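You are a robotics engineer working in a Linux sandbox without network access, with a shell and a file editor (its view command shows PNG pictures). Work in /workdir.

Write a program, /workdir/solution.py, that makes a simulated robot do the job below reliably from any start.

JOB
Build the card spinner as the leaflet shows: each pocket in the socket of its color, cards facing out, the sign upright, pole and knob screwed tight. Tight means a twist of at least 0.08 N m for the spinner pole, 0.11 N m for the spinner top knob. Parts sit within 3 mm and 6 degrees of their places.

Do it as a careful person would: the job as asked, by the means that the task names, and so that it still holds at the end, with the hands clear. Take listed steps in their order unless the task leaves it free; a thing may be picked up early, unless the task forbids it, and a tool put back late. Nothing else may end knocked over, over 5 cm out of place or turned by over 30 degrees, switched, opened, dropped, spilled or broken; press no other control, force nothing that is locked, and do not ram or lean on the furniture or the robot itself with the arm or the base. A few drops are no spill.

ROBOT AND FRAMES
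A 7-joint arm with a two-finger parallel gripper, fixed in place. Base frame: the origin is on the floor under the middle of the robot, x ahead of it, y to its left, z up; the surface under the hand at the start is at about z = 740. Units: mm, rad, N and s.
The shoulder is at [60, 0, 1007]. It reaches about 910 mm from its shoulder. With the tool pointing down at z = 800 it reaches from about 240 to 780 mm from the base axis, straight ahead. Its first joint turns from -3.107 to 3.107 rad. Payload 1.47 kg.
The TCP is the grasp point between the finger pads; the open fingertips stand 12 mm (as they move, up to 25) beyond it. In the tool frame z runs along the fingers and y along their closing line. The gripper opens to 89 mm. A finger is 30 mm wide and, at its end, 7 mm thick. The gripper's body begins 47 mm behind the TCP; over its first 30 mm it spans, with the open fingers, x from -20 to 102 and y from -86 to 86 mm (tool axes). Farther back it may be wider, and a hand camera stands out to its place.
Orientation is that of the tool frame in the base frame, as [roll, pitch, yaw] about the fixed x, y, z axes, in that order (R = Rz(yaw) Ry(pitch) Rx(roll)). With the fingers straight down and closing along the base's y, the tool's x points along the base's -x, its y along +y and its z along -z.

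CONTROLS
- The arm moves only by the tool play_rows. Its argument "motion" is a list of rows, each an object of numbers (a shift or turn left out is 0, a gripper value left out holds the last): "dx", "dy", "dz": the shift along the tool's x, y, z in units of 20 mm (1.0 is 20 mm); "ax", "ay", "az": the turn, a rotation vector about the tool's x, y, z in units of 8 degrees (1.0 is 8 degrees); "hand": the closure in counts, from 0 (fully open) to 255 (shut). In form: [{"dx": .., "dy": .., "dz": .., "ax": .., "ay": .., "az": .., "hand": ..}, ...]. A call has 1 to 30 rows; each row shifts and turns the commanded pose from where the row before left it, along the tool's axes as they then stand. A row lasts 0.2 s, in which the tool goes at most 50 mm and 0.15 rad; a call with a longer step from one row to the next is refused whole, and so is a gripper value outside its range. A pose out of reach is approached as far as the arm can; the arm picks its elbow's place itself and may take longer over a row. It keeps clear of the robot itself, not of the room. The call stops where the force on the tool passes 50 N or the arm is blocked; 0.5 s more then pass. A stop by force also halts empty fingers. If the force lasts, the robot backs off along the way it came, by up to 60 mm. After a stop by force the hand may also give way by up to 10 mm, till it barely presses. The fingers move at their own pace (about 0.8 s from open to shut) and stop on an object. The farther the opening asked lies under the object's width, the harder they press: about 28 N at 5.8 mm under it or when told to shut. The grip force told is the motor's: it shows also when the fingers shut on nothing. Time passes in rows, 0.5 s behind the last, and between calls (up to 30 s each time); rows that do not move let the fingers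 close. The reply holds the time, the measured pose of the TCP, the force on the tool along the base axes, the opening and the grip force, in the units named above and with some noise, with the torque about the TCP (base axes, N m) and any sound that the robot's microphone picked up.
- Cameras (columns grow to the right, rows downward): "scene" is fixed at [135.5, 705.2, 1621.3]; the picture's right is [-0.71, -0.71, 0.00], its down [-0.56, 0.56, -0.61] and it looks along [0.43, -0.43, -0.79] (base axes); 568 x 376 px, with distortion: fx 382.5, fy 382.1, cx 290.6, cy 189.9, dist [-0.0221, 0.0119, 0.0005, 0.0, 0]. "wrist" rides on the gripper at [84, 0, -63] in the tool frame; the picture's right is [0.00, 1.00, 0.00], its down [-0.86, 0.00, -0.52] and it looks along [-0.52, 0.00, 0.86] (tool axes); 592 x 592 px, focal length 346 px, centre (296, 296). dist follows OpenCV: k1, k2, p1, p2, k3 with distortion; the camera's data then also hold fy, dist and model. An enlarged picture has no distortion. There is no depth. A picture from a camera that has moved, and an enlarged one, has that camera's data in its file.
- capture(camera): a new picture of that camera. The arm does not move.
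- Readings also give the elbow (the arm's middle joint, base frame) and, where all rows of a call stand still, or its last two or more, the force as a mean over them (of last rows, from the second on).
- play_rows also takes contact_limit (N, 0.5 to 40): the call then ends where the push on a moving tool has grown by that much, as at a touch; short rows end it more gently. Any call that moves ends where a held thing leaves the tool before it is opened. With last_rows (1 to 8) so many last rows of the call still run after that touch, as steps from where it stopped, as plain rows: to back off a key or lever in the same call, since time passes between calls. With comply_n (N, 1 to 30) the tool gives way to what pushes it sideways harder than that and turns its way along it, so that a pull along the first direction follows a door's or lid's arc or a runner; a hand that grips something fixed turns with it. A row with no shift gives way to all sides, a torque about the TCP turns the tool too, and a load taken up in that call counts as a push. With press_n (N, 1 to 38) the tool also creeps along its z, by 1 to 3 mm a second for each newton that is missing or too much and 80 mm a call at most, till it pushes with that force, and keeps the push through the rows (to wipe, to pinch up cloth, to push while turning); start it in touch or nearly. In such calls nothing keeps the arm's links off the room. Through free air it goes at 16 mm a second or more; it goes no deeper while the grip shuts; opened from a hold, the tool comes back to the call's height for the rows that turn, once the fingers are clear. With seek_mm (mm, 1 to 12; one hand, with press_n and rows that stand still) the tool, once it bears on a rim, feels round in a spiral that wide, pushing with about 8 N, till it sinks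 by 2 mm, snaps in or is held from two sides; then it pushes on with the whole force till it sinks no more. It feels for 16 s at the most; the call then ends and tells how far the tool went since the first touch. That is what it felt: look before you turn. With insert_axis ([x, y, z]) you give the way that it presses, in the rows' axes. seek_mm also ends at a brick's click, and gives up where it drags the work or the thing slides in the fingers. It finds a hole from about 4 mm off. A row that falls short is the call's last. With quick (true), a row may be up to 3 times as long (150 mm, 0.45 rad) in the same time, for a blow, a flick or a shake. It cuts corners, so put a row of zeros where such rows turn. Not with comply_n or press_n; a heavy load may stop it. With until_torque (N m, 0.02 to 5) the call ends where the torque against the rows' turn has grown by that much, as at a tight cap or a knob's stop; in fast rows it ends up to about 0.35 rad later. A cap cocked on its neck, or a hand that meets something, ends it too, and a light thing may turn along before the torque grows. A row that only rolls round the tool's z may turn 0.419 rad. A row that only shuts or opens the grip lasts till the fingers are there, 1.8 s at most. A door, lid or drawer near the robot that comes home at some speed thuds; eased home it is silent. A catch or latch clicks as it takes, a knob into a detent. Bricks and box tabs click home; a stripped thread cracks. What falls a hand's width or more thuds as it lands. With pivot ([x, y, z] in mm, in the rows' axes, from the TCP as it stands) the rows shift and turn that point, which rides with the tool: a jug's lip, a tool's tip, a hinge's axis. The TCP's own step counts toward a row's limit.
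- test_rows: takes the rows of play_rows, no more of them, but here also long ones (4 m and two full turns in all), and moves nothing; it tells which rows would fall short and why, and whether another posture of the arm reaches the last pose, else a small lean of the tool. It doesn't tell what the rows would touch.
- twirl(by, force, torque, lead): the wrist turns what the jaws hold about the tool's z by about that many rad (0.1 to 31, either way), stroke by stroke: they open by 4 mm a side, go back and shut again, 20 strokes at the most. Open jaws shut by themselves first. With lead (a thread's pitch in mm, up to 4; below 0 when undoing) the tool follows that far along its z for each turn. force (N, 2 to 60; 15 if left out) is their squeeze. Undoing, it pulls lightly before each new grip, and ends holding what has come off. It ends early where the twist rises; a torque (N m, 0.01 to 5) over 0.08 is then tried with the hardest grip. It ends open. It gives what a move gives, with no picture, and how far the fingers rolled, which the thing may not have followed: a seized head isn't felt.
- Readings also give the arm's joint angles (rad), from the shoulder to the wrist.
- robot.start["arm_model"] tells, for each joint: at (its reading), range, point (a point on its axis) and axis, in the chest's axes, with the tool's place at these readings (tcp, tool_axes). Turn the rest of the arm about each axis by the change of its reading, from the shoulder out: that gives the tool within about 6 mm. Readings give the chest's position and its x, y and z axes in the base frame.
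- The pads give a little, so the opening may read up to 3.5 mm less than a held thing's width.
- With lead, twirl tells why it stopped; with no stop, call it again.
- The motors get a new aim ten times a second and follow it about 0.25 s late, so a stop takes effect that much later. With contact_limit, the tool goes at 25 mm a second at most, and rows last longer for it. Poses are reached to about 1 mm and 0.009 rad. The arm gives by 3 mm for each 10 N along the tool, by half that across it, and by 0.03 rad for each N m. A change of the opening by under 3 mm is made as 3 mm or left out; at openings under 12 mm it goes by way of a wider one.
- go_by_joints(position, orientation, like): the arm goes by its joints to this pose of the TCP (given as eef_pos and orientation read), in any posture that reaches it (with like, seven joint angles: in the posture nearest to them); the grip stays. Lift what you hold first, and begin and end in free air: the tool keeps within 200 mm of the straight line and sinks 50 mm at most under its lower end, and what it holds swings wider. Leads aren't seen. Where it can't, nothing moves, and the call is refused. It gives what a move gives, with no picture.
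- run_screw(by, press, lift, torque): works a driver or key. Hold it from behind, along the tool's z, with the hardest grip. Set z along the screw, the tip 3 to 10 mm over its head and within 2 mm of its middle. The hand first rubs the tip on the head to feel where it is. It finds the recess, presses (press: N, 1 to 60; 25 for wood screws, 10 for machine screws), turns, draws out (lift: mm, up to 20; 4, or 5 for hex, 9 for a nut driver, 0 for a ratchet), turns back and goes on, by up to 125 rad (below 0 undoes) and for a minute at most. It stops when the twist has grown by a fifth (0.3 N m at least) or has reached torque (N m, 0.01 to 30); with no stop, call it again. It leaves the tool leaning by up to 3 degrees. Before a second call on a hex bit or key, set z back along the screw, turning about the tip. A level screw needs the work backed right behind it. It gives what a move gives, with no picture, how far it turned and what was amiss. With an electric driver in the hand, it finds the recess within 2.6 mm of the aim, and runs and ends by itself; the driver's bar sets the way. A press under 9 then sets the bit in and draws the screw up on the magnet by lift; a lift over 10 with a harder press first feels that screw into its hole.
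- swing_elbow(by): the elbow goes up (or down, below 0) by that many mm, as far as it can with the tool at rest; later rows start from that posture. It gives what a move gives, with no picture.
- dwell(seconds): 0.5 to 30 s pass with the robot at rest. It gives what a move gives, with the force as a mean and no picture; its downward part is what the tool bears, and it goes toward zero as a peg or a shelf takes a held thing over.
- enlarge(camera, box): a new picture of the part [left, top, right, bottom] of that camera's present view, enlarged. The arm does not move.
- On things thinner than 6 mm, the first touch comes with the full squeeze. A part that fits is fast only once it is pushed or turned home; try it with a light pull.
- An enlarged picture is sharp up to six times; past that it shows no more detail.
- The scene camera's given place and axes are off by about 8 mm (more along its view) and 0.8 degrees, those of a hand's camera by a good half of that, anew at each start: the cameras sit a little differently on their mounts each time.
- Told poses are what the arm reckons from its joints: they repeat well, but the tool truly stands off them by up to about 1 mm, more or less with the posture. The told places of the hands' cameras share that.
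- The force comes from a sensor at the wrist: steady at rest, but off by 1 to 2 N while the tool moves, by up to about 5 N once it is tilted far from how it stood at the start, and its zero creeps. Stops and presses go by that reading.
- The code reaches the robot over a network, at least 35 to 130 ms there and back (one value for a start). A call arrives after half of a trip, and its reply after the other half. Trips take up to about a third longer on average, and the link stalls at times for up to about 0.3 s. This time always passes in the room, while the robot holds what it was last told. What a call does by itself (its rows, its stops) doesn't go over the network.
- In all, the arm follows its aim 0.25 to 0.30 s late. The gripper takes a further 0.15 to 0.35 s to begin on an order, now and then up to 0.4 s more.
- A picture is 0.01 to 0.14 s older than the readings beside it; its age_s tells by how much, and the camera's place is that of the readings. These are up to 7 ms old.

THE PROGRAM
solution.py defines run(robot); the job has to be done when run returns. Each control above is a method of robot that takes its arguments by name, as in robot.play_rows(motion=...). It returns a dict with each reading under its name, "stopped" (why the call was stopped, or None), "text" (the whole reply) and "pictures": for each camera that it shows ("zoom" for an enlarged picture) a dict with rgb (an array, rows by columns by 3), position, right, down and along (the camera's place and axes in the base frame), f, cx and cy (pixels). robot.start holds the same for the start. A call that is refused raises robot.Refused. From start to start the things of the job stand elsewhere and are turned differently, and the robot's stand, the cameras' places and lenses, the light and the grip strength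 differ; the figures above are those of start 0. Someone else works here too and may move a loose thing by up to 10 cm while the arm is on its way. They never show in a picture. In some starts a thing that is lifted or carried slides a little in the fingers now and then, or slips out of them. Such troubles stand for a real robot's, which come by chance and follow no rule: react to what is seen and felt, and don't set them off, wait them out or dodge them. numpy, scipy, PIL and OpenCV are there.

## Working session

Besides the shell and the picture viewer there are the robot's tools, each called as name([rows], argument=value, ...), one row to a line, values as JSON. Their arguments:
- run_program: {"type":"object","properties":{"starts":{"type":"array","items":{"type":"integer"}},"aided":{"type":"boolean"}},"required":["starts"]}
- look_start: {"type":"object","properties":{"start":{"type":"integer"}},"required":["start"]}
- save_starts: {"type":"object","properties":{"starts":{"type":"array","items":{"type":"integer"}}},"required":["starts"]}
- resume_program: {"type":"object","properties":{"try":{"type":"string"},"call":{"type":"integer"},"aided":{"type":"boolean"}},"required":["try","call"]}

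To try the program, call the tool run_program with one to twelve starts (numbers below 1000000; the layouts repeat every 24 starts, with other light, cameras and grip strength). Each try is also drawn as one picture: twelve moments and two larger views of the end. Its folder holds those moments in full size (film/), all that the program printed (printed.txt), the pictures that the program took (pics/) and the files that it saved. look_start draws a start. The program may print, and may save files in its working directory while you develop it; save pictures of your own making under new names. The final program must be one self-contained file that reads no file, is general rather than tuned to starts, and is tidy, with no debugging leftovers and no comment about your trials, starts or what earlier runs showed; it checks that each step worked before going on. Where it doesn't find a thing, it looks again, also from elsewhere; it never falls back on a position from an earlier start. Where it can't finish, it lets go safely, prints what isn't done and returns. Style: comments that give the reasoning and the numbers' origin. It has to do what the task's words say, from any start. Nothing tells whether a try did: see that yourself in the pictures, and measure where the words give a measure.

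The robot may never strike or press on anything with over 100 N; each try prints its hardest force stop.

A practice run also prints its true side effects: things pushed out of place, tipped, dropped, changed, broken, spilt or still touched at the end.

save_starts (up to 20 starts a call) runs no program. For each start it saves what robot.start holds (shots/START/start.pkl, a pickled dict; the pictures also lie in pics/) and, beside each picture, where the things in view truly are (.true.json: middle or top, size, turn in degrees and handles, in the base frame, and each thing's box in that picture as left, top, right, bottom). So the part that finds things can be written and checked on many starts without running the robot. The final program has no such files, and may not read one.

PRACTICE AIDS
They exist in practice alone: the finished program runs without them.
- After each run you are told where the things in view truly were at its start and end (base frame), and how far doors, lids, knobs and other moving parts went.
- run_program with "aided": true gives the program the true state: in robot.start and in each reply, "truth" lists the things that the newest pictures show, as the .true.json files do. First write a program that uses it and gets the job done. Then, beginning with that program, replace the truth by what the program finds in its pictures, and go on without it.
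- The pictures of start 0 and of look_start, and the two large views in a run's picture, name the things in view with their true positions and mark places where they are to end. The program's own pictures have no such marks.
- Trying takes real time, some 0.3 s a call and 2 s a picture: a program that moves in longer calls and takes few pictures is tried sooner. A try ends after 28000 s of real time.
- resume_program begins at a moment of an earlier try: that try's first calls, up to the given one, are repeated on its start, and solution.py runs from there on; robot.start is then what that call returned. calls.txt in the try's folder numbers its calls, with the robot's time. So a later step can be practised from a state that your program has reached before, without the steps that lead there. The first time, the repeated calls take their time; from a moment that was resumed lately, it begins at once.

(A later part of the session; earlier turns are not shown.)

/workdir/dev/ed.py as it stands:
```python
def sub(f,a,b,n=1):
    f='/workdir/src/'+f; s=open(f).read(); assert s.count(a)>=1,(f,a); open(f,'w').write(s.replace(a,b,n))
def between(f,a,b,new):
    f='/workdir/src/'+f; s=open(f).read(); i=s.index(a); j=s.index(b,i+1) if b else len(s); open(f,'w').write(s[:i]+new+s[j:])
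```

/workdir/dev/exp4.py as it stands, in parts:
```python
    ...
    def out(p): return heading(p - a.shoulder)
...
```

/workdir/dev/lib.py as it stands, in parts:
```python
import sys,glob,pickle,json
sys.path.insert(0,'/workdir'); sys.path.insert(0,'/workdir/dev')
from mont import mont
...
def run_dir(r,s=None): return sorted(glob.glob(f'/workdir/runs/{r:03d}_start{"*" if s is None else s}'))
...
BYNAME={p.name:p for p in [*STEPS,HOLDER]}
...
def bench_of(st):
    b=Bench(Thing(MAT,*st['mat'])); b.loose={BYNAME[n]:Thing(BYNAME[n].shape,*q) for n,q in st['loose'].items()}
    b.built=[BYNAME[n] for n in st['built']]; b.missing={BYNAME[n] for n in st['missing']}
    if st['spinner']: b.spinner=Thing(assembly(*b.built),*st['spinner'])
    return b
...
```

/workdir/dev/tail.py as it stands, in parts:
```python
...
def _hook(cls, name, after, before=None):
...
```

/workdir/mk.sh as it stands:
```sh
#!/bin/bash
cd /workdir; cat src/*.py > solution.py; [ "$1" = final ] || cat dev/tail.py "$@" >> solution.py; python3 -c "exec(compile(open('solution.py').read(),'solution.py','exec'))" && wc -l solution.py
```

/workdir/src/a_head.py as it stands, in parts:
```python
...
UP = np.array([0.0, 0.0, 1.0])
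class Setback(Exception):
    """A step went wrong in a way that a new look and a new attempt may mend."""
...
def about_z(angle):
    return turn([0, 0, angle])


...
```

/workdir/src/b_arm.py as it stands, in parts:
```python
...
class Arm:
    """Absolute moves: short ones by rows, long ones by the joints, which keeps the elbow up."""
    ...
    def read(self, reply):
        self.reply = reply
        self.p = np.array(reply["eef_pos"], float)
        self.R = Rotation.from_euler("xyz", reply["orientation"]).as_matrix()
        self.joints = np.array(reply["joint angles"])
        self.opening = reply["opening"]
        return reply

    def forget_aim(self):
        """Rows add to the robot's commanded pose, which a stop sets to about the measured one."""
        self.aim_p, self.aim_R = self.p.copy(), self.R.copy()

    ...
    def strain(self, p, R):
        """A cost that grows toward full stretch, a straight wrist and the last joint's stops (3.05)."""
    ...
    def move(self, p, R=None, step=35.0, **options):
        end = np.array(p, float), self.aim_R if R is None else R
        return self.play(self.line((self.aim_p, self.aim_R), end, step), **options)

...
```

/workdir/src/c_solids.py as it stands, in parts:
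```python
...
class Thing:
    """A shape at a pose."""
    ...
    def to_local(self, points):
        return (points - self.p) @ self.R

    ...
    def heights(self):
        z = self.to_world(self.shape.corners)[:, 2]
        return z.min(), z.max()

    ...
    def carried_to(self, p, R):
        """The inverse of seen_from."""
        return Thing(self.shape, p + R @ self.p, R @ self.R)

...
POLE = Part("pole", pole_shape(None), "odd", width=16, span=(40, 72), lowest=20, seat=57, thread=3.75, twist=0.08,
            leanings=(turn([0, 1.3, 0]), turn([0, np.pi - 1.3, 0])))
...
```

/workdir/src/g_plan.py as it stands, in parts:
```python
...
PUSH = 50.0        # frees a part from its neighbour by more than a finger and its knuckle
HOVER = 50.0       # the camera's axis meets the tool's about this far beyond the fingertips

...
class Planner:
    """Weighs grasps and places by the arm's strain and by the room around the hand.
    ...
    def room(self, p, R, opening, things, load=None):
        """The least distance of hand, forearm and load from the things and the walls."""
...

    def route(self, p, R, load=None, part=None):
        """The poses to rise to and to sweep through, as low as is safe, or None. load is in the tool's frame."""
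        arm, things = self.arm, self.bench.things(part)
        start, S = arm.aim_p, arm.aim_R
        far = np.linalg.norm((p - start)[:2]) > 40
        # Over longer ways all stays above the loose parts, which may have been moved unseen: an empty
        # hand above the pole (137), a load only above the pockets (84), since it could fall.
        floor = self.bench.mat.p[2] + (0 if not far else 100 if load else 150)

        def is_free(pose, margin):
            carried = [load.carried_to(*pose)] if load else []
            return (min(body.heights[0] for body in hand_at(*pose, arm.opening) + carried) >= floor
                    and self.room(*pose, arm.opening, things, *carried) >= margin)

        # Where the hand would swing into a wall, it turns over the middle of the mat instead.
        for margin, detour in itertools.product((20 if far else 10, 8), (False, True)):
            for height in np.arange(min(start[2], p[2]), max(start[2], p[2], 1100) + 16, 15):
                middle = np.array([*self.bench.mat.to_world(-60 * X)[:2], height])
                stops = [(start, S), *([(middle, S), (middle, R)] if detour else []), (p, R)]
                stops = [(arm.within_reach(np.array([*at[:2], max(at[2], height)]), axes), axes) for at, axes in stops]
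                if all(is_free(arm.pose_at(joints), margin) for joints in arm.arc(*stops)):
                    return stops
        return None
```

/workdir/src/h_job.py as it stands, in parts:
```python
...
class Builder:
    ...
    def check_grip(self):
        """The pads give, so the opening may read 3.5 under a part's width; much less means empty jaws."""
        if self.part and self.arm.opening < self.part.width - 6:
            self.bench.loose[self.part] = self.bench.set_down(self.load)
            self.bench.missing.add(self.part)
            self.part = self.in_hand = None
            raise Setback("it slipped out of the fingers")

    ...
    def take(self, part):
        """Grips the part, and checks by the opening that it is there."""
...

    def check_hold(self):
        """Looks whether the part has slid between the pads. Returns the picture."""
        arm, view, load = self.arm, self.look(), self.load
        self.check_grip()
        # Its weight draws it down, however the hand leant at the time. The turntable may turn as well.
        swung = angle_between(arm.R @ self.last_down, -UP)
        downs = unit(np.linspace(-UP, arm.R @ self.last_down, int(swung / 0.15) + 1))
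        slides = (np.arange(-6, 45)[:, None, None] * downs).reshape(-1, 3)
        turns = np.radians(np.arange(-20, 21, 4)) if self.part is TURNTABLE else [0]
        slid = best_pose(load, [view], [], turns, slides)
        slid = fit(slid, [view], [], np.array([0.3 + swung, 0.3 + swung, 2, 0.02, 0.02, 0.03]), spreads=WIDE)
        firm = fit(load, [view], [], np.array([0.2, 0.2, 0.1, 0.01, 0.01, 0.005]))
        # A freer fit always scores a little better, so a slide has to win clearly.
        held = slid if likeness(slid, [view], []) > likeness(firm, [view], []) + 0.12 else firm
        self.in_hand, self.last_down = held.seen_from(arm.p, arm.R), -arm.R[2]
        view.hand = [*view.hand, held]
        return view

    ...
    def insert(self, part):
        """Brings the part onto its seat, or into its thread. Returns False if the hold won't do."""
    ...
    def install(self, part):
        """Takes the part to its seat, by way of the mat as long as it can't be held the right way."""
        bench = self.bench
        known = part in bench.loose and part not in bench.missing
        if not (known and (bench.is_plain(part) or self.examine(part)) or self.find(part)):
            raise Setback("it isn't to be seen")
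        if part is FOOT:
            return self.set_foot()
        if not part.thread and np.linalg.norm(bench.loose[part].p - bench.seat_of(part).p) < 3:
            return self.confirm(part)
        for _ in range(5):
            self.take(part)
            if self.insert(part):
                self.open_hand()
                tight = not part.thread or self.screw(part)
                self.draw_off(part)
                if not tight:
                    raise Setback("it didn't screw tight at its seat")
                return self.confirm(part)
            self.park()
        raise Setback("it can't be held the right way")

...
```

View /workdir/runs/024_start2017/film.png

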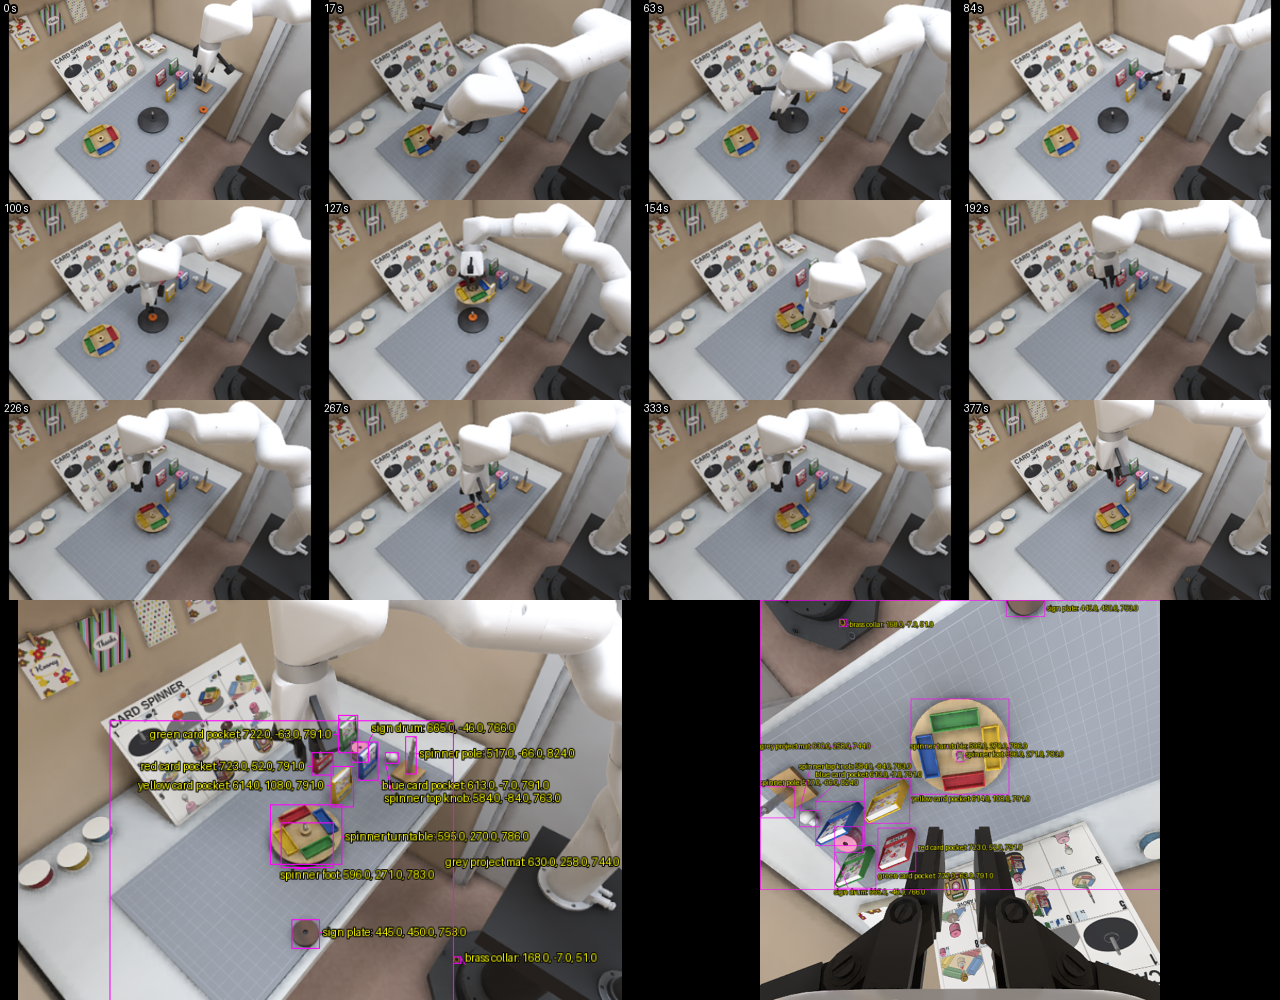

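```bash
cd /workdir && python3 - <<'E'
import sys; sys.path.insert(0,'dev')
from ed import *
sub('g_plan.py','''HOVER = 50.0 ''','''INNER = np.array([100.0, 300.0, np.inf])  # half sizes of the mat, less a hand's width at its edges
HOVER = 50.0 ''')
sub('g_plan.py','''    def route(self, p, R, load=None, part=None):
''','''    def lift_off(self, part, in_hand):
        """The stops by which to raise a load from near the mat's edge; none elsewhere or if there is no room.

        They slant inward, so that a load that falls lands on the mat and not at the table's brink.
        """
        arm, mat, things, R = self.arm, self.bench.mat, self.bench.things(part), self.arm.aim_R
        load = in_hand.carried_to(arm.aim_p, R)
        at, above = mat.to_local(load.middle), load.heights[0] - mat.p[2]
        inward = mat.R @ (np.clip(at, -INNER, INNER) - at)
        if np.linalg.norm(inward) < 20 or above > 6:
            return []
        start = arm.aim_p + (8 - above) * UP
        for rise, aside in itertools.product((50, 95), (0, 0.6, -0.6)):
            way = np.linspace(start, start + about_z(aside) @ inward + rise * UP, 8)
            if all(arm.strain(p, R) < np.inf and self.room(p, R, arm.opening, things, in_hand.carried_to(p, R)) > 8
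                   for p in way[1:]):
                return [start, way[-1]]
        return []

    def route(self, p, R, load=None, part=None):
''')
sub('h_job.py','''    def check_hold(self):
''','''    def lift(self):
        for stop in self.planner.lift_off(self.part, self.in_hand):
            stopped = self.arm.move(stop)
            self.check_grip()
            if stopped:
                raise Setback("the arm stopped in lifting: " + stopped)

    def check_hold(self):
''')
sub('h_job.py','''            self.take(part)
            if self.insert(part):
''','''            self.take(part)
            self.lift()
            if self.insert(part):
''')
s=open('src/g_plan.py').read()
a=s.index('INNER = '); b=s.index('HOVER = '); c=s.index('\n',b)+1
s=s[:a]+s[b:c]+s[a:b]+s[c:]
open('src/g_plan.py','w').write(s)
E
sed -n 1,12p src/g_plan.py
cat >> dev/tail.py <<'E'
_hook(Planner, 'lift_off', lambda s, r, pre, p, h: print('  lift', p.name, 'at', s.bench.mat.to_local(h.carried_to(s.arm.p, s.arm.R).middle).round()[:2], (r[1] - r[0]).round() if r else 'straight'))
E
cat > dev/l1.py <<'E'
from lib import *
import collections
class Rb: pass
C=collections.Counter()
for d in run_dir(19)+run_dir(20)+run_dir(15):
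    L=pickle.load(open(d+'/log.pkl','rb')); rb=Rb(); rb.start=L[0][2]; out=[]; last=None
    for k,(n,kw,e) in enumerate(L):
        st=e.get('state')
        if not st: continue
        if st['part'] and st['part']!='foot' and (last is None or last['part'] is None or last['prev_high']and False):
            arm=Arm(rb); arm.read([x for _,_,x in L[:k+1] if 'eef_pos' in x][-1]); arm.forget_aim()
            part=BYNAME[st['part']]; b=bench_of(st); h=Thing(part.shape,*st['in_hand'])
            r=Planner(arm,b).lift_off(part,h); at=b.mat.to_local(h.carried_to(arm.p,arm.R).middle)
            near=np.linalg.norm(np.clip(at,-INNER,INNER)-at)>=20
            C[part.name.split()[-1],'slant%d'%(r[1]-r[0])[2].round() if r else 'blocked' if near else 'inner']+=1
            if near and not r and part is not POLE and at[0]<-120: out.append((part.name,at[:2].round().tolist()))
        last=dict(part=st['part'],prev_high=0)
    if out: print(d[-8:],out)
print(sorted(C.items()))
E
./mk.sh && cd dev && timeout 500 python3 l1.py
```

```text
# ---------------------------------------------------------------- choosing grasps and ways

YAWS = np.radians(np.arange(0, 360, 15))
LEANS = np.radians(np.arange(-180, 180, 5))
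FIRST_TURN = -0.6  # clockwise; enough for a thread to catch
PUSH = 50.0        # frees a part from its neighbour by more than a finger and its knuckle
HOVER = 50.0       # the camera's axis meets the tool's about this far beyond the fingertips
INNER = np.array([100.0, 300.0, np.inf])  # half sizes of the mat, less a hand's width at its edges


2069 solution.py
[(('collar', 'inner'), 5), (('collar', 'slant50'), 19), (('drum', 'inner'), 7), (('drum', 'slant50'), 17), (('knob', 'inner'), 8), (('knob', 'slant50'), 22), (('knob', 'slant95'), 2), (('plate', 'inner'), 3), (('plate', 'slant50'), 19), (('pocket', 'inner'), 83), (('pocket', 'slant50'), 8), (('pole', 'blocked'), 23), (('pole', 'inner'), 1), (('pole', 'slant50'), 4), (('ring', 'inner'), 8), (('ring', 'slant50'), 15), (('turntable', 'inner'), 20), (('turntable', 'slant50'), 5)]
```

run_program(starts=[2017,1021,2028], aided=true)

```text
start 2017: the program ran to its end; ended at 847 s after 514 calls; force stops 0; side effects: none; picture: runs/025_start2017/film.png
truly, at the start (base frame, mm): spinner foot middle [596.0, 271.0, 783.0], turned 0.0 degrees; bearing ring middle [436.0, 72.0, 754.0], turned -50.0 degrees; spinner turntable middle [709.0, 499.0, 758.0], turned -18.0 degrees; brass collar middle [426.0, 272.0, 754.0], turned -114.0 degrees; red card pocket middle [723.0, 52.0, 791.0], turned -90.0 degrees; yellow card pocket middle [614.0, 108.0, 791.0], turned -90.0 degrees; green card pocket middle [722.0, -63.0, 791.0], turned -90.0 degrees; blue card pocket middle [613.0, -7.0, 791.0], turned -90.0 degrees; sign plate middle [445.0, 450.0, 753.0], turned 158.0 degrees; sign drum middle [665.0, -46.0, 766.0], turned -85.0 degrees; spinner pole middle [517.0, -66.0, 824.0], turned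 -90.0 degrees; spinner top knob middle [584.0, -84.0, 763.0], turned 12.0 degrees; pole peg holder middle [517.0, -66.0, 760.0], turned -90.0 degrees; grey project mat middle [630.0, 258.0, 744.0], turned -90.0 degrees
truly, at the end (base frame, mm): spinner foot middle [596.0, 271.0, 783.0], turned 0.0 degrees; spinner turntable middle [596.0, 270.0, 786.0], turned 72.0 degrees; brass collar middle [596.0, 271.0, 801.0], turned -124.0 degrees; red card pocket middle [648.0, 253.0, 824.0], turned 72.0 degrees; yellow card pocket middle [613.0, 322.0, 824.0], turned 162.0 degrees; green card pocket middle [545.0, 287.0, 824.0], turned -108.0 degrees; blue card pocket middle [578.0, 219.0, 824.0], turned -18.0 degrees; sign plate middle [596.0, 270.0, 882.0], turned 135.0 degrees; sign drum middle [596.0, 270.0, 904.0], turned -85.0 degrees; spinner pole middle [596.0, 271.0, 869.0], turned -84.0 degrees; spinner top knob middle [596.0, 271.0, 939.0], turned 158.0 degrees; grey project mat middle [630.0, 258.0, 744.0], turned -90.0 degrees
The spinner is built.
calls 515 real 1301 cpu 96

start 1021: the program ran to its end; ended at 811 s after 442 calls; force stops 0; side effects: none; picture: runs/025_start1021/film.png
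truly, at the start (base frame, mm): spinner foot middle [567.0, 357.0, 783.0], turned -98.0 degrees; bearing ring middle [488.0, 56.0, 754.0], turned 136.0 degrees; spinner turntable middle [624.0, 547.0, 758.0], turned 170.0 degrees; brass collar middle [387.0, 152.0, 754.0], turned 91.0 degrees; red card pocket middle [664.0, 32.0, 791.0], turned -91.0 degrees; yellow card pocket middle [555.0, 89.0, 791.0], turned -91.0 degrees; green card pocket middle [661.0, -83.0, 791.0], turned -91.0 degrees; blue card pocket middle [552.0, -26.0, 791.0], turned -91.0 degrees; sign plate middle [415.0, 601.0, 753.0], turned 16.0 degrees; sign drum middle [418.0, 251.0, 766.0], turned -115.0 degrees; spinner pole middle [456.0, -83.0, 824.0], turned -91.0 degrees; spinner top knob middle [594.0, -154.0, 763.0], turned -99.0 degrees; pole peg holder middle [456.0, -83.0, 760.0], turned -91.0 degrees
truly, at the end (base frame, mm): spinner turntable middle [567.0, 357.0, 786.0], turned 80.0 degrees; brass collar middle [567.0, 357.0, 801.0], turned 102.0 degrees; red card pocket middle [621.0, 347.0, 824.0], turned 80.0 degrees; yellow card pocket middle [577.0, 411.0, 824.0], turned 170.0 degrees; green card pocket middle [514.0, 367.0, 824.0], turned -100.0 degrees; blue card pocket middle [557.0, 304.0, 824.0], turned -10.0 degrees; sign plate middle [567.0, 357.0, 882.0], turned 21.0 degrees; sign drum middle [567.0, 357.0, 904.0], turned -108.0 degrees; spinner pole middle [567.0, 357.0, 869.0], turned -59.0 degrees; spinner top knob middle [567.0, 357.0, 939.0], turned -51.0 degrees; grey project mat middle [574.0, 239.0, 744.0], turned -91.0 degrees
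The spinner is built.
calls 443 real 1260 cpu 93

start 2028: the program ran to its end; ended at 970 s after 562 calls; force stops 0; side effects: none; picture: runs/025_start2028/film.png
truly, at the start (base frame, mm): spinner foot middle [597.0, 160.0, 783.0], turned 88.0 degrees; bearing ring middle [488.0, 272.0, 754.0], turned 5.0 degrees; spinner turntable middle [689.0, 417.0, 758.0], turned 99.0 degrees; brass collar middle [421.0, 438.0, 754.0], turned -113.0 degrees; red card pocket middle [707.0, -25.0, 791.0], turned -90.0 degrees; yellow card pocket middle [597.0, 30.0, 791.0], turned -90.0 degrees; green card pocket middle [707.0, -140.0, 791.0], turned -90.0 degrees; blue card pocket middle [597.0, -85.0, 791.0], turned -90.0 degrees; sign plate middle [472.0, 527.0, 753.0], turned 72.0 degrees; sign drum middle [789.0, 64.0, 766.0], turned -35.0 degrees; spinner pole middle [502.0, -145.0, 824.0], turned -90.0 degrees; spinner top knob middle [528.0, 43.0, 763.0], turned -90.0 degrees; grey project mat middle [613.0, 180.0, 744.0], turned -90.0 degrees; pole peg holder middle [502.0, -145.0, 760.0], turned -90.0 degrees
truly, at the end (base frame, mm): spinner turntable middle [597.0, 159.0, 786.0], turned 61.0 degrees; brass collar middle [597.0, 160.0, 801.0], turned -116.0 degrees; red card pocket middle [645.0, 133.0, 824.0], turned 61.0 degrees; yellow card pocket middle [623.0, 207.0, 824.0], turned 151.0 degrees; green card pocket middle [549.0, 185.0, 824.0], turned -119.0 degrees; blue card pocket middle [571.0, 111.0, 824.0], turned -29.0 degrees; sign plate middle [597.0, 160.0, 882.0], turned 67.0 degrees; sign drum middle [597.0, 160.0, 904.0], turned -38.0 degrees; spinner pole middle [597.0, 160.0, 869.0], turned -85.0 degrees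; spinner top knob middle [597.0, 160.0, 939.0], turned -47.0 degrees; grey project mat middle [613.0, 180.0, 744.0], turned -90.0 degrees
turntable: it slipped out of the fingers
red pocket: it slipped out of the fingers
The spinner is built.
calls 563 real 1459 cpu 132
```

```bash
cd /workdir && grep -h "  lift " runs/025_start2017/out.txt | cut -c1-70 | tr '\n' ';'; echo; grep -h -E "TRUTH moved|left the tool|REFUSED|Traceback" runs/025_*/out.txt | cut -c1-150; grep -c "^== " runs/025_*/out.txt
python3 - <<'E'
import sys; sys.path.insert(0,'/workdir/dev')
from ed import *
sub('h_job.py','''    def lift(self):
''','''    def lift(self):
        """Brings a part that was taken at the mat's edge over the mat first."""
''')
E
./mk.sh final; cp solution.py dev/final_v2.py; md5sum solution.py; awk 'length>120' solution.py | wc -l
```

```text
  lift bearing ring at [-192. -186.] [92. -1. 50.];  lift turntable at [ 79. 242.] straight;  lift brass collar at [-203.   13.] [86. 57. 50.];  lift pole at [-110. -324.] straight;  lift yellow pocket at [ -15. -150.] straight;  lift green pocket at [  96. -319.] straight;  lift blue pocket at [ -14. -264.] straight;  lift red pocket at [  96. -204.] straight;  lift sign plate at [-185.  191.] [84. -1. 50.];  lift sign drum at [  38. -303.] straight;  lift top knob at [ -43. -342.] [ 0. 41. 50.];  lift top knob at [ -53. -180.] straight;
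      #79 play_rows [695.0, 420.1, 888.8] F [0.2, 0.0, 0.2] o 0.0 ['stopped in row 4: the held thing left the tool; the commanded pose is now the meas
      #354 play_rows [702.1, -120.0, 881.4] F [0.1, 0.3, -0.1] o 57.4 ['stopped in row 2: the held thing left the tool; the commanded pose is now the 
runs/025_start1021/out.txt:12
runs/025_start2017/out.txt:12
runs/025_start2028/out.txt:14
1978 solution.py
cd4ef0119d4668ccbc88df2560f6af1f  solution.py
0
```

run_program(starts=[3014,3015,3017,3018,3020,3022,3023,3001,3004,3006,3009,3011])

```text
start 3014: the program ran to its end; ended at 856 s after 490 calls; force stops 0; side effects: none; picture: runs/026_start3014/film.png
truly, at the start (base frame, mm): spinner foot middle [566.0, 220.0, 783.0], turned -91.0 degrees; bearing ring middle [368.0, 109.0, 754.0], turned -176.0 degrees; spinner turntable middle [608.0, 547.0, 758.0], turned 1.0 degrees; brass collar middle [425.0, 413.0, 754.0], turned -53.0 degrees; red card pocket middle [657.0, 13.0, 791.0], turned -91.0 degrees; yellow card pocket middle [548.0, 70.0, 791.0], turned -91.0 degrees; green card pocket middle [655.0, -102.0, 791.0], turned -91.0 degrees; blue card pocket middle [546.0, -45.0, 791.0], turned -91.0 degrees; sign plate middle [455.0, 538.0, 753.0], turned 80.0 degrees; sign drum middle [685.0, 109.0, 766.0], turned 149.0 degrees; spinner pole middle [450.0, -103.0, 824.0], turned -91.0 degrees; spinner top knob middle [751.0, 79.0, 763.0], turned -47.0 degrees; grey project mat middle [566.0, 220.0, 744.0], turned -91.0 degrees
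truly, at the end (base frame, mm): spinner foot middle [566.0, 220.0, 783.0], turned -91.0 degrees; spinner turntable middle [566.0, 220.0, 786.0], turned 69.0 degrees; brass collar middle [566.0, 220.0, 801.0], turned -78.0 degrees; red card pocket middle [618.0, 201.0, 824.0], turned 69.0 degrees; yellow card pocket middle [586.0, 271.0, 824.0], turned 159.0 degrees; green card pocket middle [516.0, 240.0, 824.0], turned -111.0 degrees; blue card pocket middle [547.0, 169.0, 824.0], turned -21.0 degrees; sign plate middle [566.0, 219.0, 882.0], turned 82.0 degrees; sign drum middle [566.0, 220.0, 904.0], turned 151.0 degrees; spinner pole middle [566.0, 220.0, 869.0], turned -81.0 degrees; spinner top knob middle [566.0, 220.0, 939.0], turned -52.0 degrees; grey project mat middle [566.0, 220.0, 744.0], turned -91.0 degrees
The spinner is built.

start 3015: the program ran to its end; ended at 928 s after 507 calls; force stops 0; side effects: none; picture: runs/026_start3015/film.png
truly, at the start (base frame, mm): spinner foot middle [571.0, 159.0, 783.0], turned -77.0 degrees; bearing ring middle [412.0, 539.0, 754.0], turned 137.0 degrees; spinner turntable middle [555.0, 440.0, 758.0], turned 80.0 degrees; brass collar middle [395.0, 118.0, 754.0], turned 143.0 degrees; red card pocket middle [605.0, -55.0, 791.0], turned -91.0 degrees; yellow card pocket middle [496.0, 1.0, 791.0], turned -91.0 degrees; green card pocket middle [604.0, -170.0, 791.0], turned -91.0 degrees; blue card pocket middle [495.0, -114.0, 791.0], turned -91.0 degrees; sign plate middle [363.0, 332.0, 753.0], turned -129.0 degrees; sign drum middle [535.0, -232.0, 766.0], turned 79.0 degrees; spinner pole middle [399.0, -173.0, 824.0], turned -91.0 degrees; spinner top knob middle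 [375.0, 192.0, 763.0], turned -177.0 degrees; grey project mat middle [512.0, 151.0, 744.0], turned -91.0 degrees
truly, at the end (base frame, mm): spinner foot middle [571.0, 159.0, 783.0], turned -77.0 degrees; spinner turntable middle [572.0, 159.0, 786.0], turned 62.0 degrees; brass collar middle [571.0, 159.0, 801.0], turned 145.0 degrees; red card pocket middle [620.0, 134.0, 824.0], turned 62.0 degrees; yellow card pocket middle [597.0, 207.0, 824.0], turned 152.0 degrees; green card pocket middle [524.0, 185.0, 824.0], turned -118.0 degrees; blue card pocket middle [546.0, 111.0, 824.0], turned -28.0 degrees; sign plate middle [572.0, 160.0, 882.0], turned -130.0 degrees; sign drum middle [571.0, 160.0, 904.0], turned 77.0 degrees; spinner pole middle [571.0, 159.0, 869.0], turned -75.0 degrees; spinner top knob middle [571.0, 159.0, 939.0], turned 112.0 degrees; grey project mat middle [512.0, 151.0, 744.0], turned -91.0 degrees; card spinner leaflet middle [883.0, 147.0, 873.0], turned -89.0 degrees
The spinner is built.

start 3017: the program ran to its end; ended at 924 s after 514 calls; force stops 0; side effects: none; picture: runs/026_start3017/film.png
truly, at the start (base frame, mm): spinner foot middle [432.0, 314.0, 783.0], turned -172.0 degrees; bearing ring middle [611.0, 200.0, 754.0], turned -8.0 degrees; spinner turntable middle [652.0, 517.0, 758.0], turned 140.0 degrees; brass collar middle [604.0, 372.0, 754.0], turned -178.0 degrees; red card pocket middle [664.0, 100.0, 791.0], turned -91.0 degrees; yellow card pocket middle [555.0, 156.0, 791.0], turned -91.0 degrees; green card pocket middle [662.0, -15.0, 791.0], turned -91.0 degrees; blue card pocket middle [553.0, 41.0, 791.0], turned -91.0 degrees; sign plate middle [382.0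, 619.0, 753.0], turned -17.0 degrees; sign drum middle [604.0, 30.0, 766.0], turned 169.0 degrees; spinner pole middle [457.0, -18.0, 824.0], turned -91.0 degrees; spinner top knob middle [588.0, 275.0, 763.0], turned 52.0 degrees; pole peg holder middle [457.0, -18.0, 760.0], turned -91.0 degrees
truly, at the end (base frame, mm): spinner turntable middle [433.0, 314.0, 786.0], turned 85.0 degrees; brass collar middle [432.0, 315.0, 801.0], turned -172.0 degrees; red card pocket middle [487.0, 310.0, 824.0], turned 85.0 degrees; yellow card pocket middle [437.0, 369.0, 824.0], turned 175.0 degrees; green card pocket middle [378.0, 319.0, 824.0], turned -95.0 degrees; blue card pocket middle [428.0, 260.0, 824.0], turned -5.0 degrees; sign plate middle [433.0, 315.0, 882.0], turned -51.0 degrees; sign drum middle [433.0, 314.0, 904.0], turned 179.0 degrees; spinner pole middle [433.0, 315.0, 869.0], turned -61.0 degrees; spinner top knob middle [433.0, 315.0, 939.0], turned 133.0 degrees; grey project mat middle [571.0, 306.0, 744.0], turned -91.0 degrees
blue pocket: it slipped out of the fingers
The spinner is built.

start 3018: the program ran to its end; ended at 856 s after 462 calls; force stops 0; side effects: none; picture: runs/026_start3018/film.png
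truly, at the start (base frame, mm): spinner foot middle [383.0, 200.0, 783.0], turned 2.0 degrees; bearing ring middle [676.0, 216.0, 754.0], turned 119.0 degrees; spinner turntable middle [588.0, 371.0, 758.0], turned 9.0 degrees; brass collar middle [337.0, 87.0, 754.0], turned -3.0 degrees; red card pocket middle [610.0, -28.0, 791.0], turned -91.0 degrees; yellow card pocket middle [501.0, 29.0, 791.0], turned -91.0 degrees; green card pocket middle [608.0, -143.0, 791.0], turned -91.0 degrees; blue card pocket middle [499.0, -85.0, 791.0], turned -91.0 degrees; sign plate middle [385.0, 444.0, 753.0], turned 71.0 degrees; sign drum middle [434.0, -17.0, 766.0], turned -167.0 degrees; spinner pole middle [403.0, -144.0, 824.0], turned -91.0 degrees; spinner top knob middle [554.0, -9.0, 763.0], turned -150.0 degrees; pole peg holder middle [403.0, -144.0, 760.0], turned -91.0 degrees
truly, at the end (base frame, mm): spinner foot middle [383.0, 200.0, 783.0], turned 2.0 degrees; spinner turntable middle [383.0, 200.0, 786.0], turned -12.0 degrees; brass collar middle [383.0, 200.0, 801.0], turned 102.0 degrees; red card pocket middle [372.0, 146.0, 824.0], turned -12.0 degrees; yellow card pocket middle [437.0, 188.0, 824.0], turned 78.0 degrees; green card pocket middle [394.0, 253.0, 824.0], turned 168.0 degrees; blue card pocket middle [330.0, 211.0, 824.0], turned -102.0 degrees; sign plate middle [384.0, 200.0, 882.0], turned 81.0 degrees; sign drum middle [383.0, 200.0, 904.0], turned -161.0 degrees; spinner pole middle [383.0, 200.0, 869.0], turned -36.0 degrees; spinner top knob middle [383.0, 200.0, 939.0], turned 108.0 degrees; grey project mat middle [519.0, 179.0, 744.0], turned -91.0 degrees
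The spinner is built.

start 3020: the program ran to its end; ended at 937 s after 544 calls; force stops 0; side effects: none; picture: runs/026_start3020/film.png
truly, at the start (base frame, mm): spinner foot middle [476.0, 249.0, 783.0], turned -94.0 degrees; bearing ring middle [616.0, 201.0, 754.0], turned -51.0 degrees; spinner turntable middle [641.0, 540.0, 758.0], turned 98.0 degrees; brass collar middle [685.0, 377.0, 754.0], turned 66.0 degrees; red card pocket middle [617.0, 55.0, 791.0], turned -90.0 degrees; yellow card pocket middle [507.0, 110.0, 791.0], turned -90.0 degrees; green card pocket middle [617.0, -60.0, 791.0], turned -90.0 degrees; blue card pocket middle [507.0, -5.0, 791.0], turned -90.0 degrees; sign plate middle [386.0, 554.0, 753.0], turned -90.0 degrees; sign drum middle [508.0, 376.0, 766.0], turned -75.0 degrees; spinner pole middle [412.0, -65.0, 824.0], turned -90.0 degrees; spinner top knob middle [348.0, -119.0, 763.0], turned 172.0 degrees; pole peg holder middle [412.0, -65.0, 760.0], turned -90.0 degrees; grey project mat middle [522.0, 260.0, 744.0], turned -90.0 degrees
truly, at the end (base frame, mm): spinner foot middle [476.0, 249.0, 783.0], turned -94.0 degrees; spinner turntable middle [477.0, 249.0, 786.0], turned 167.0 degrees; brass collar middle [476.0, 249.0, 801.0], turned 64.0 degrees; red card pocket middle [489.0, 302.0, 824.0], turned 167.0 degrees; yellow card pocket middle [424.0, 261.0, 824.0], turned -103.0 degrees; green card pocket middle [464.0, 196.0, 824.0], turned -13.0 degrees; blue card pocket middle [530.0, 236.0, 824.0], turned 77.0 degrees; sign plate middle [477.0, 249.0, 882.0], turned -103.0 degrees; sign drum middle [476.0, 249.0, 904.0], turned -80.0 degrees; spinner pole middle [476.0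, 249.0, 869.0], turned -78.0 degrees; spinner top knob middle [476.0, 249.0, 939.0], turned -13.0 degrees; grey project mat middle [522.0, 260.0, 744.0], turned -90.0 degrees
red pocket: it slipped out of the fingers
The spinner is built.

start 3022: the program ran to its end; ended at 911 s after 515 calls; force stops 0; side effects: none; picture: runs/026_start3022/film.png
truly, at the start (base frame, mm): spinner foot middle [579.0, 295.0, 783.0], turned -91.0 degrees; bearing ring middle [409.0, 539.0, 754.0], turned 101.0 degrees; spinner turntable middle [567.0, 646.0, 758.0], turned 76.0 degrees; brass collar middle [428.0, 281.0, 754.0], turned 22.0 degrees; red card pocket middle [672.0, 88.0, 791.0], turned -91.0 degrees; yellow card pocket middle [562.0, 145.0, 791.0], turned -91.0 degrees; green card pocket middle [670.0, -27.0, 791.0], turned -91.0 degrees; blue card pocket middle [561.0, 30.0, 791.0], turned -91.0 degrees; sign plate middle [422.0, 350.0, 753.0], turned 47.0 degrees; sign drum middle [723.0, 252.0, 766.0], turned -29.0 degrees; spinner pole middle [465.0, -29.0, 824.0], turned -91.0 degrees; spinner top knob middle [722.0, 63.0, 763.0], turned -132.0 degrees; pole peg holder middle [465.0, -29.0, 760.0], turned -91.0 degrees
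truly, at the end (base frame, mm): spinner turntable middle [580.0, 294.0, 786.0], turned 164.0 degrees; brass collar middle [579.0, 294.0, 801.0], turned 14.0 degrees; red card pocket middle [594.0, 347.0, 824.0], turned 165.0 degrees; yellow card pocket middle [527.0, 309.0, 824.0], turned -105.0 degrees; green card pocket middle [566.0, 242.0, 824.0], turned -16.0 degrees; blue card pocket middle [632.0, 280.0, 824.0], turned 74.0 degrees; sign plate middle [580.0, 295.0, 882.0], turned 38.0 degrees; sign drum middle [580.0, 295.0, 904.0], turned -35.0 degrees; spinner pole middle [579.0, 294.0, 869.0], turned -87.0 degrees; spinner top knob middle [579.0, 294.0, 939.0], turned 139.0 degrees; grey project mat middle [579.0, 295.0, 744.0], turned -91.0 degrees
bearing ring: the fingers met something on the way down
The spinner is built.

start 3023: the program ran to its end; ended at 980 s after 565 calls; force stops 0; side effects: none; picture: runs/026_start3023/film.png
truly, at the start (base frame, mm): spinner foot middle [577.0, 340.0, 783.0], turned -90.0 degrees; bearing ring middle [592.0, 534.0, 754.0], turned 156.0 degrees; spinner turntable middle [601.0, 674.0, 758.0], turned -93.0 degrees; brass collar middle [452.0, 281.0, 754.0], turned -70.0 degrees; red card pocket middle [672.0, 135.0, 791.0], turned -90.0 degrees; yellow card pocket middle [562.0, 191.0, 791.0], turned -90.0 degrees; green card pocket middle [671.0, 20.0, 791.0], turned -90.0 degrees; blue card pocket middle [561.0, 76.0, 791.0], turned -90.0 degrees; sign plate middle [386.0, 513.0, 753.0], turned -122.0 degrees; sign drum middle [590.0, -33.0, 766.0], turned -146.0 degrees; spinner pole middle [466.0, 16.0, 824.0], turned -90.0 degrees; spinner top knob middle [382.0, -12.0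, 763.0], turned 159.0 degrees; grey project mat middle [577.0, 340.0, 744.0], turned -90.0 degrees; pole peg holder middle [466.0, 16.0, 760.0], turned -90.0 degrees
truly, at the end (base frame, mm): spinner foot middle [578.0, 341.0, 783.0], turned -90.0 degrees; spinner turntable middle [578.0, 341.0, 786.0], turned 168.0 degrees; brass collar middle [578.0, 341.0, 801.0], turned -65.0 degrees; red card pocket middle [590.0, 394.0, 824.0], turned 168.0 degrees; yellow card pocket middle [525.0, 353.0, 824.0], turned -102.0 degrees; green card pocket middle [567.0, 288.0, 824.0], turned -12.0 degrees; blue card pocket middle [631.0, 330.0, 824.0], turned 78.0 degrees; sign plate middle [578.0, 341.0, 882.0], turned -126.0 degrees; sign drum middle [577.0, 340.0, 904.0], turned -123.0 degrees; spinner pole middle [578.0, 341.0, 869.0], turned -58.0 degrees; spinner top knob middle [578.0, 341.0, 939.0], turned 152.0 degrees; grey project mat middle [578.0, 341.0, 744.0], turned -90.0 degrees
blue pocket: it slipped out of the fingers
The spinner is built.

start 3001: the program ran to its end; ended at 921 s after 532 calls; force stops 0; side effects: none; picture: runs/026_start3001/film.png
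truly, at the start (base frame, mm): spinner foot middle [596.0, 271.0, 783.0], turned 0.0 degrees; bearing ring middle [436.0, 72.0, 754.0], turned -50.0 degrees; spinner turntable middle [709.0, 499.0, 758.0], turned -18.0 degrees; brass collar middle [426.0, 272.0, 754.0], turned -114.0 degrees; red card pocket middle [723.0, 52.0, 791.0], turned -90.0 degrees; yellow card pocket middle [614.0, 108.0, 791.0], turned -90.0 degrees; green card pocket middle [722.0, -63.0, 791.0], turned -90.0 degrees; blue card pocket middle [613.0, -7.0, 791.0], turned -90.0 degrees; sign plate middle [445.0, 450.0, 753.0], turned 158.0 degrees; sign drum middle [665.0, -46.0, 766.0], turned -85.0 degrees; spinner pole middle [517.0, -66.0, 824.0], turned -90.0 degrees; spinner top knob middle [584.0, -84.0, 763.0], turned 12.0 degrees; pole peg holder middle [517.0, -66.0, 760.0], turned -90.0 degrees
truly, at the end (base frame, mm): spinner foot middle [596.0, 271.0, 783.0], turned 0.0 degrees; spinner turntable middle [596.0, 271.0, 786.0], turned -108.0 degrees; brass collar middle [596.0, 271.0, 801.0], turned -124.0 degrees; red card pocket middle [545.0, 288.0, 824.0], turned -108.0 degrees; yellow card pocket middle [580.0, 220.0, 824.0], turned -18.0 degrees; green card pocket middle [648.0, 254.0, 824.0], turned 72.0 degrees; blue card pocket middle [613.0, 323.0, 824.0], turned 162.0 degrees; sign plate middle [596.0, 270.0, 882.0], turned 134.0 degrees; sign drum middle [596.0, 271.0, 904.0], turned -87.0 degrees; spinner pole middle [596.0, 271.0, 869.0], turned -82.0 degrees; spinner top knob middle [596.0, 271.0, 939.0], turned 158.0 degrees; grey project mat middle [630.0, 258.0, 744.0], turned -90.0 degrees
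blue pocket: it slipped out of the fingers
The spinner is built.

start 3004: the program ran to its end; ended at 885 s after 515 calls; force stops 0; side effects: none; picture: runs/026_start3004/film.png
truly, at the start (base frame, mm): spinner foot middle [664.0, 306.0, 783.0], turned 73.0 degrees; bearing ring middle [404.0, 375.0, 754.0], turned -37.0 degrees; spinner turntable middle [689.0, 513.0, 758.0], turned 103.0 degrees; brass collar middle [433.0, 303.0, 754.0], turned 39.0 degrees; red card pocket middle [667.0, 105.0, 791.0], turned -90.0 degrees; yellow card pocket middle [557.0, 160.0, 791.0], turned -90.0 degrees; green card pocket middle [667.0, -10.0, 791.0], turned -90.0 degrees; blue card pocket middle [557.0, 45.0, 791.0], turned -90.0 degrees; sign plate middle [486.0, 657.0, 753.0], turned 90.0 degrees; sign drum middle [454.0, 479.0, 766.0], turned -49.0 degrees; spinner pole middle [462.0, -15.0, 824.0], turned -90.0 degrees; spinner top knob middle [525.0, -111.0, 756.0], turned -102.0 degrees; grey project mat middle [572.0, 310.0, 744.0], turned -90.0 degrees; pole peg holder middle [462.0, -15.0, 760.0], turned -90.0 degrees
truly, at the end (base frame, mm): spinner foot middle [652.0, 301.0, 783.0], turned 73.0 degrees; spinner turntable middle [653.0, 301.0, 786.0], turned 163.0 degrees; brass collar middle [653.0, 301.0, 801.0], turned 35.0 degrees; red card pocket middle [669.0, 353.0, 824.0], turned 163.0 degrees; yellow card pocket middle [601.0, 317.0, 824.0], turned -107.0 degrees; green card pocket middle [637.0, 249.0, 824.0], turned -17.0 degrees; blue card pocket middle [705.0, 285.0, 824.0], turned 73.0 degrees; sign plate middle [652.0, 301.0, 882.0], turned 57.0 degrees; sign drum middle [652.0, 301.0, 904.0], turned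 -37.0 degrees; spinner pole middle [652.0, 301.0, 869.0], turned -88.0 degrees; spinner top knob middle [652.0, 301.0, 939.0], turned 180.0 degrees; grey project mat middle [572.0, 310.0, 744.0], turned -90.0 degrees; card spinner leaflet middle [905.0, 296.0, 873.0], turned -89.0 degrees
The spinner is built.

start 3006: the program ran to its end; ended at 1050 s after 612 calls; force stops 0; side effects: none; picture: runs/026_start3006/film.png
truly, at the start (base frame, mm): spinner foot middle [598.0, 170.0, 783.0], turned 88.0 degrees; bearing ring middle [379.0, 300.0, 754.0], turned 117.0 degrees; spinner turntable middle [620.0, 497.0, 758.0], turned 173.0 degrees; brass collar middle [414.0, 207.0, 754.0], turned 0.0 degrees; red card pocket middle [670.0, -18.0, 791.0], turned -91.0 degrees; yellow card pocket middle [561.0, 39.0, 791.0], turned -91.0 degrees; green card pocket middle [669.0, -133.0, 791.0], turned -91.0 degrees; blue card pocket middle [560.0, -76.0, 791.0], turned -91.0 degrees; sign plate middle [468.0, 388.0, 753.0], turned 148.0 degrees; sign drum middle [409.0, -218.0, 764.0], turned 156.0 degrees; spinner pole middle [464.0, -135.0, 824.0], turned -91.0 degrees; spinner top knob middle [709.0, 55.0, 763.0], turned 147.0 degrees; pole peg holder middle [464.0, -135.0, 760.0], turned -91.0 degrees
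truly, at the end (base frame, mm): spinner foot middle [598.0, 170.0, 783.0], turned 88.0 degrees; spinner turntable middle [599.0, 170.0, 786.0], turned 154.0 degrees; brass collar middle [598.0, 170.0, 801.0], turned 6.0 degrees; red card pocket middle [623.0, 219.0, 824.0], turned 154.0 degrees; yellow card pocket middle [550.0, 194.0, 824.0], turned -117.0 degrees; green card pocket middle [574.0, 122.0, 824.0], turned -27.0 degrees; blue card pocket middle [647.0, 145.0, 824.0], turned 63.0 degrees; sign plate middle [599.0, 171.0, 882.0], turned 122.0 degrees; sign drum middle [598.0, 170.0, 904.0], turned 12.0 degrees; spinner pole middle [598.0, 170.0, 869.0], turned -84.0 degrees; spinner top knob middle [598.0, 170.0, 939.0], turned 129.0 degrees; grey project mat middle [579.0, 188.0, 744.0], turned -91.0 degrees
turntable: the fingers didn't close on it
The spinner is built.

start 3009: the program ran to its end; ended at 841 s after 461 calls; force stops 0; side effects: none; picture: runs/026_start3009/film.png
truly, at the start (base frame, mm): spinner foot middle [571.0, 151.0, 783.0], turned -89.0 degrees; bearing ring middle [455.0, 197.0, 754.0], turned 49.0 degrees; spinner turntable middle [607.0, 424.0, 758.0], turned -169.0 degrees; brass collar middle [382.0, 181.0, 754.0], turned -79.0 degrees; red card pocket middle [668.0, -53.0, 791.0], turned -89.0 degrees; yellow card pocket middle [558.0, 1.0, 791.0], turned -89.0 degrees; green card pocket middle [669.0, -168.0, 791.0], turned -89.0 degrees; blue card pocket middle [559.0, -114.0, 791.0], turned -89.0 degrees; sign plate middle [427.0, 395.0, 753.0], turned 94.0 degrees; sign drum middle [411.0, -87.0, 766.0], turned -95.0 degrees; spinner pole middle [464.0, -175.0, 824.0], turned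 -89.0 degrees; spinner top knob middle [411.0, 17.0, 763.0], turned -150.0 degrees; grey project mat middle [571.0, 151.0, 744.0], turned -89.0 degrees
truly, at the end (base frame, mm): spinner turntable middle [572.0, 151.0, 786.0], turned 151.0 degrees; brass collar middle [572.0, 151.0, 801.0], turned -82.0 degrees; red card pocket middle [599.0, 199.0, 824.0], turned 151.0 degrees; yellow card pocket middle [525.0, 178.0, 824.0], turned -119.0 degrees; green card pocket middle [546.0, 104.0, 824.0], turned -29.0 degrees; blue card pocket middle [619.0, 125.0, 824.0], turned 61.0 degrees; sign plate middle [572.0, 152.0, 882.0], turned 79.0 degrees; sign drum middle [572.0, 151.0, 904.0], turned -81.0 degrees; spinner pole middle [571.0, 151.0, 869.0], turned -80.0 degrees; spinner top knob middle [571.0, 151.0, 939.0], turned -49.0 degrees; grey project mat middle [571.0, 151.0, 744.0], turned -89.0 degrees
The spinner is built.

start 3011: the program ran to its end; ended at 890 s after 477 calls; force stops 0; side effects: none; picture: runs/026_start3011/film.png
truly, at the start (base frame, mm): spinner foot middle [646.0, 246.0, 783.0], turned -15.0 degrees; bearing ring middle [334.0, 66.0, 754.0], turned 12.0 degrees; spinner turntable middle [553.0, 521.0, 758.0], turned 99.0 degrees; brass collar middle [556.0, 395.0, 754.0], turned -131.0 degrees; red card pocket middle [618.0, 17.0, 791.0], turned -89.0 degrees; yellow card pocket middle [507.0, 71.0, 791.0], turned -89.0 degrees; green card pocket middle [619.0, -98.0, 791.0], turned -89.0 degrees; blue card pocket middle [509.0, -44.0, 791.0], turned -89.0 degrees; sign plate middle [392.0, 345.0, 753.0], turned 20.0 degrees; sign drum middle [542.0, -190.0, 763.0], turned -150.0 degrees; spinner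 pole middle [414.0, -106.0, 824.0], turned -89.0 degrees; spinner top knob middle [384.0, 219.0, 763.0], turned -100.0 degrees; pole peg holder middle [414.0, -106.0, 760.0], turned -89.0 degrees
truly, at the end (base frame, mm): spinner turntable middle [647.0, 246.0, 786.0], turned 68.0 degrees; brass collar middle [647.0, 246.0, 801.0], turned -135.0 degrees; red card pocket middle [697.0, 225.0, 824.0], turned 68.0 degrees; yellow card pocket middle [668.0, 296.0, 824.0], turned 158.0 degrees; green card pocket middle [596.0, 266.0, 824.0], turned -112.0 degrees; blue card pocket middle [626.0, 196.0, 824.0], turned -22.0 degrees; sign plate middle [647.0, 246.0, 882.0], turned 27.0 degrees; sign drum middle [646.0, 247.0, 904.0], turned -100.0 degrees; spinner pole middle [646.0, 246.0, 869.0], turned -81.0 degrees; spinner top knob middle [646.0, 246.0, 939.0], turned -68.0 degrees; grey project mat middle [521.0, 221.0, 744.0], turned -89.0 degrees; card spinner leaflet middle [865.0, 238.0, 873.0], turned -93.0 degrees
The spinner is built.
```

```bash
cd /workdir && python3 dev/e1.py 026 3014:566:220 3015:571:159 3017:433:315 3018:383:200 3020:476:249 3022:579:294 3023:578:341 3001:596:271 3004:652:301 3006:598:170 3009:571:151 3011:646:246 && python3 - <<'E'
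import cv2,glob,json,numpy as np
im=cv2.imread('/tmp/ends.png'); t=[im[r*250:(r+1)*250,c*750:c*750+250] for r in range(6) for c in range(2)]
cv2.imwrite('/tmp/ends_s.png',np.vstack([np.hstack(t[k:k+4]) for k in (0,4,8)]))
rows=[]
for s,at,r in ((3022,(409,539,754),130),(3006,(620,497,758),190)):
    fs=sorted(glob.glob(f'runs/026_start{s}/pics/*_wrist.png'),key=lambda f:int(f.split('/')[-1].split('_')[0]))
    J=[json.load(open(f[:-4]+'.json')) for f in fs]
    near=[k for k in range(8,len(fs)) if np.linalg.norm(np.subtract(J[k]['position'],at)[:2])<130 and J[k]['position'][2]<1030]
    k=near[1]; row=[]
    for i in (k-1,k,k+3,k+4):
        j=J[i]; A=np.array([j[q] for q in('right','down','along')])
        g=np.linspace(r,-r,240); P=np.stack([at[0]+g[:,None]+0*g,at[1]+g[None]+0*g[:,None],at[2]+0*g[:,None]*g],-1)
        l=(P-j['position'])@A.T; uv=(np.array([j['cx'],j['cy']])+j['f']*l[...,:2]/np.maximum(l[...,2:],1)).astype(np.float32)
        x=cv2.remap(cv2.imread(fs[i]),uv,None,cv2.INTER_LINEAR); cv2.drawMarker(x,(120,120),(255,0,255),0,14,1)
        cv2.putText(x,f"{s} {fs[i].split('/')[-1][:3]}",(3,14),0,.5,(0,255,255),1); row.append(x)
    rows.append(np.hstack(row))
cv2.imwrite('/tmp/miss.png',np.vstack(rows))
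E
md5sum solution.py dev/final_v2.py
```

```text
cd4ef0119d4668ccbc88df2560f6af1f  solution.py
cd4ef0119d4668ccbc88df2560f6af1f  dev/final_v2.py
```

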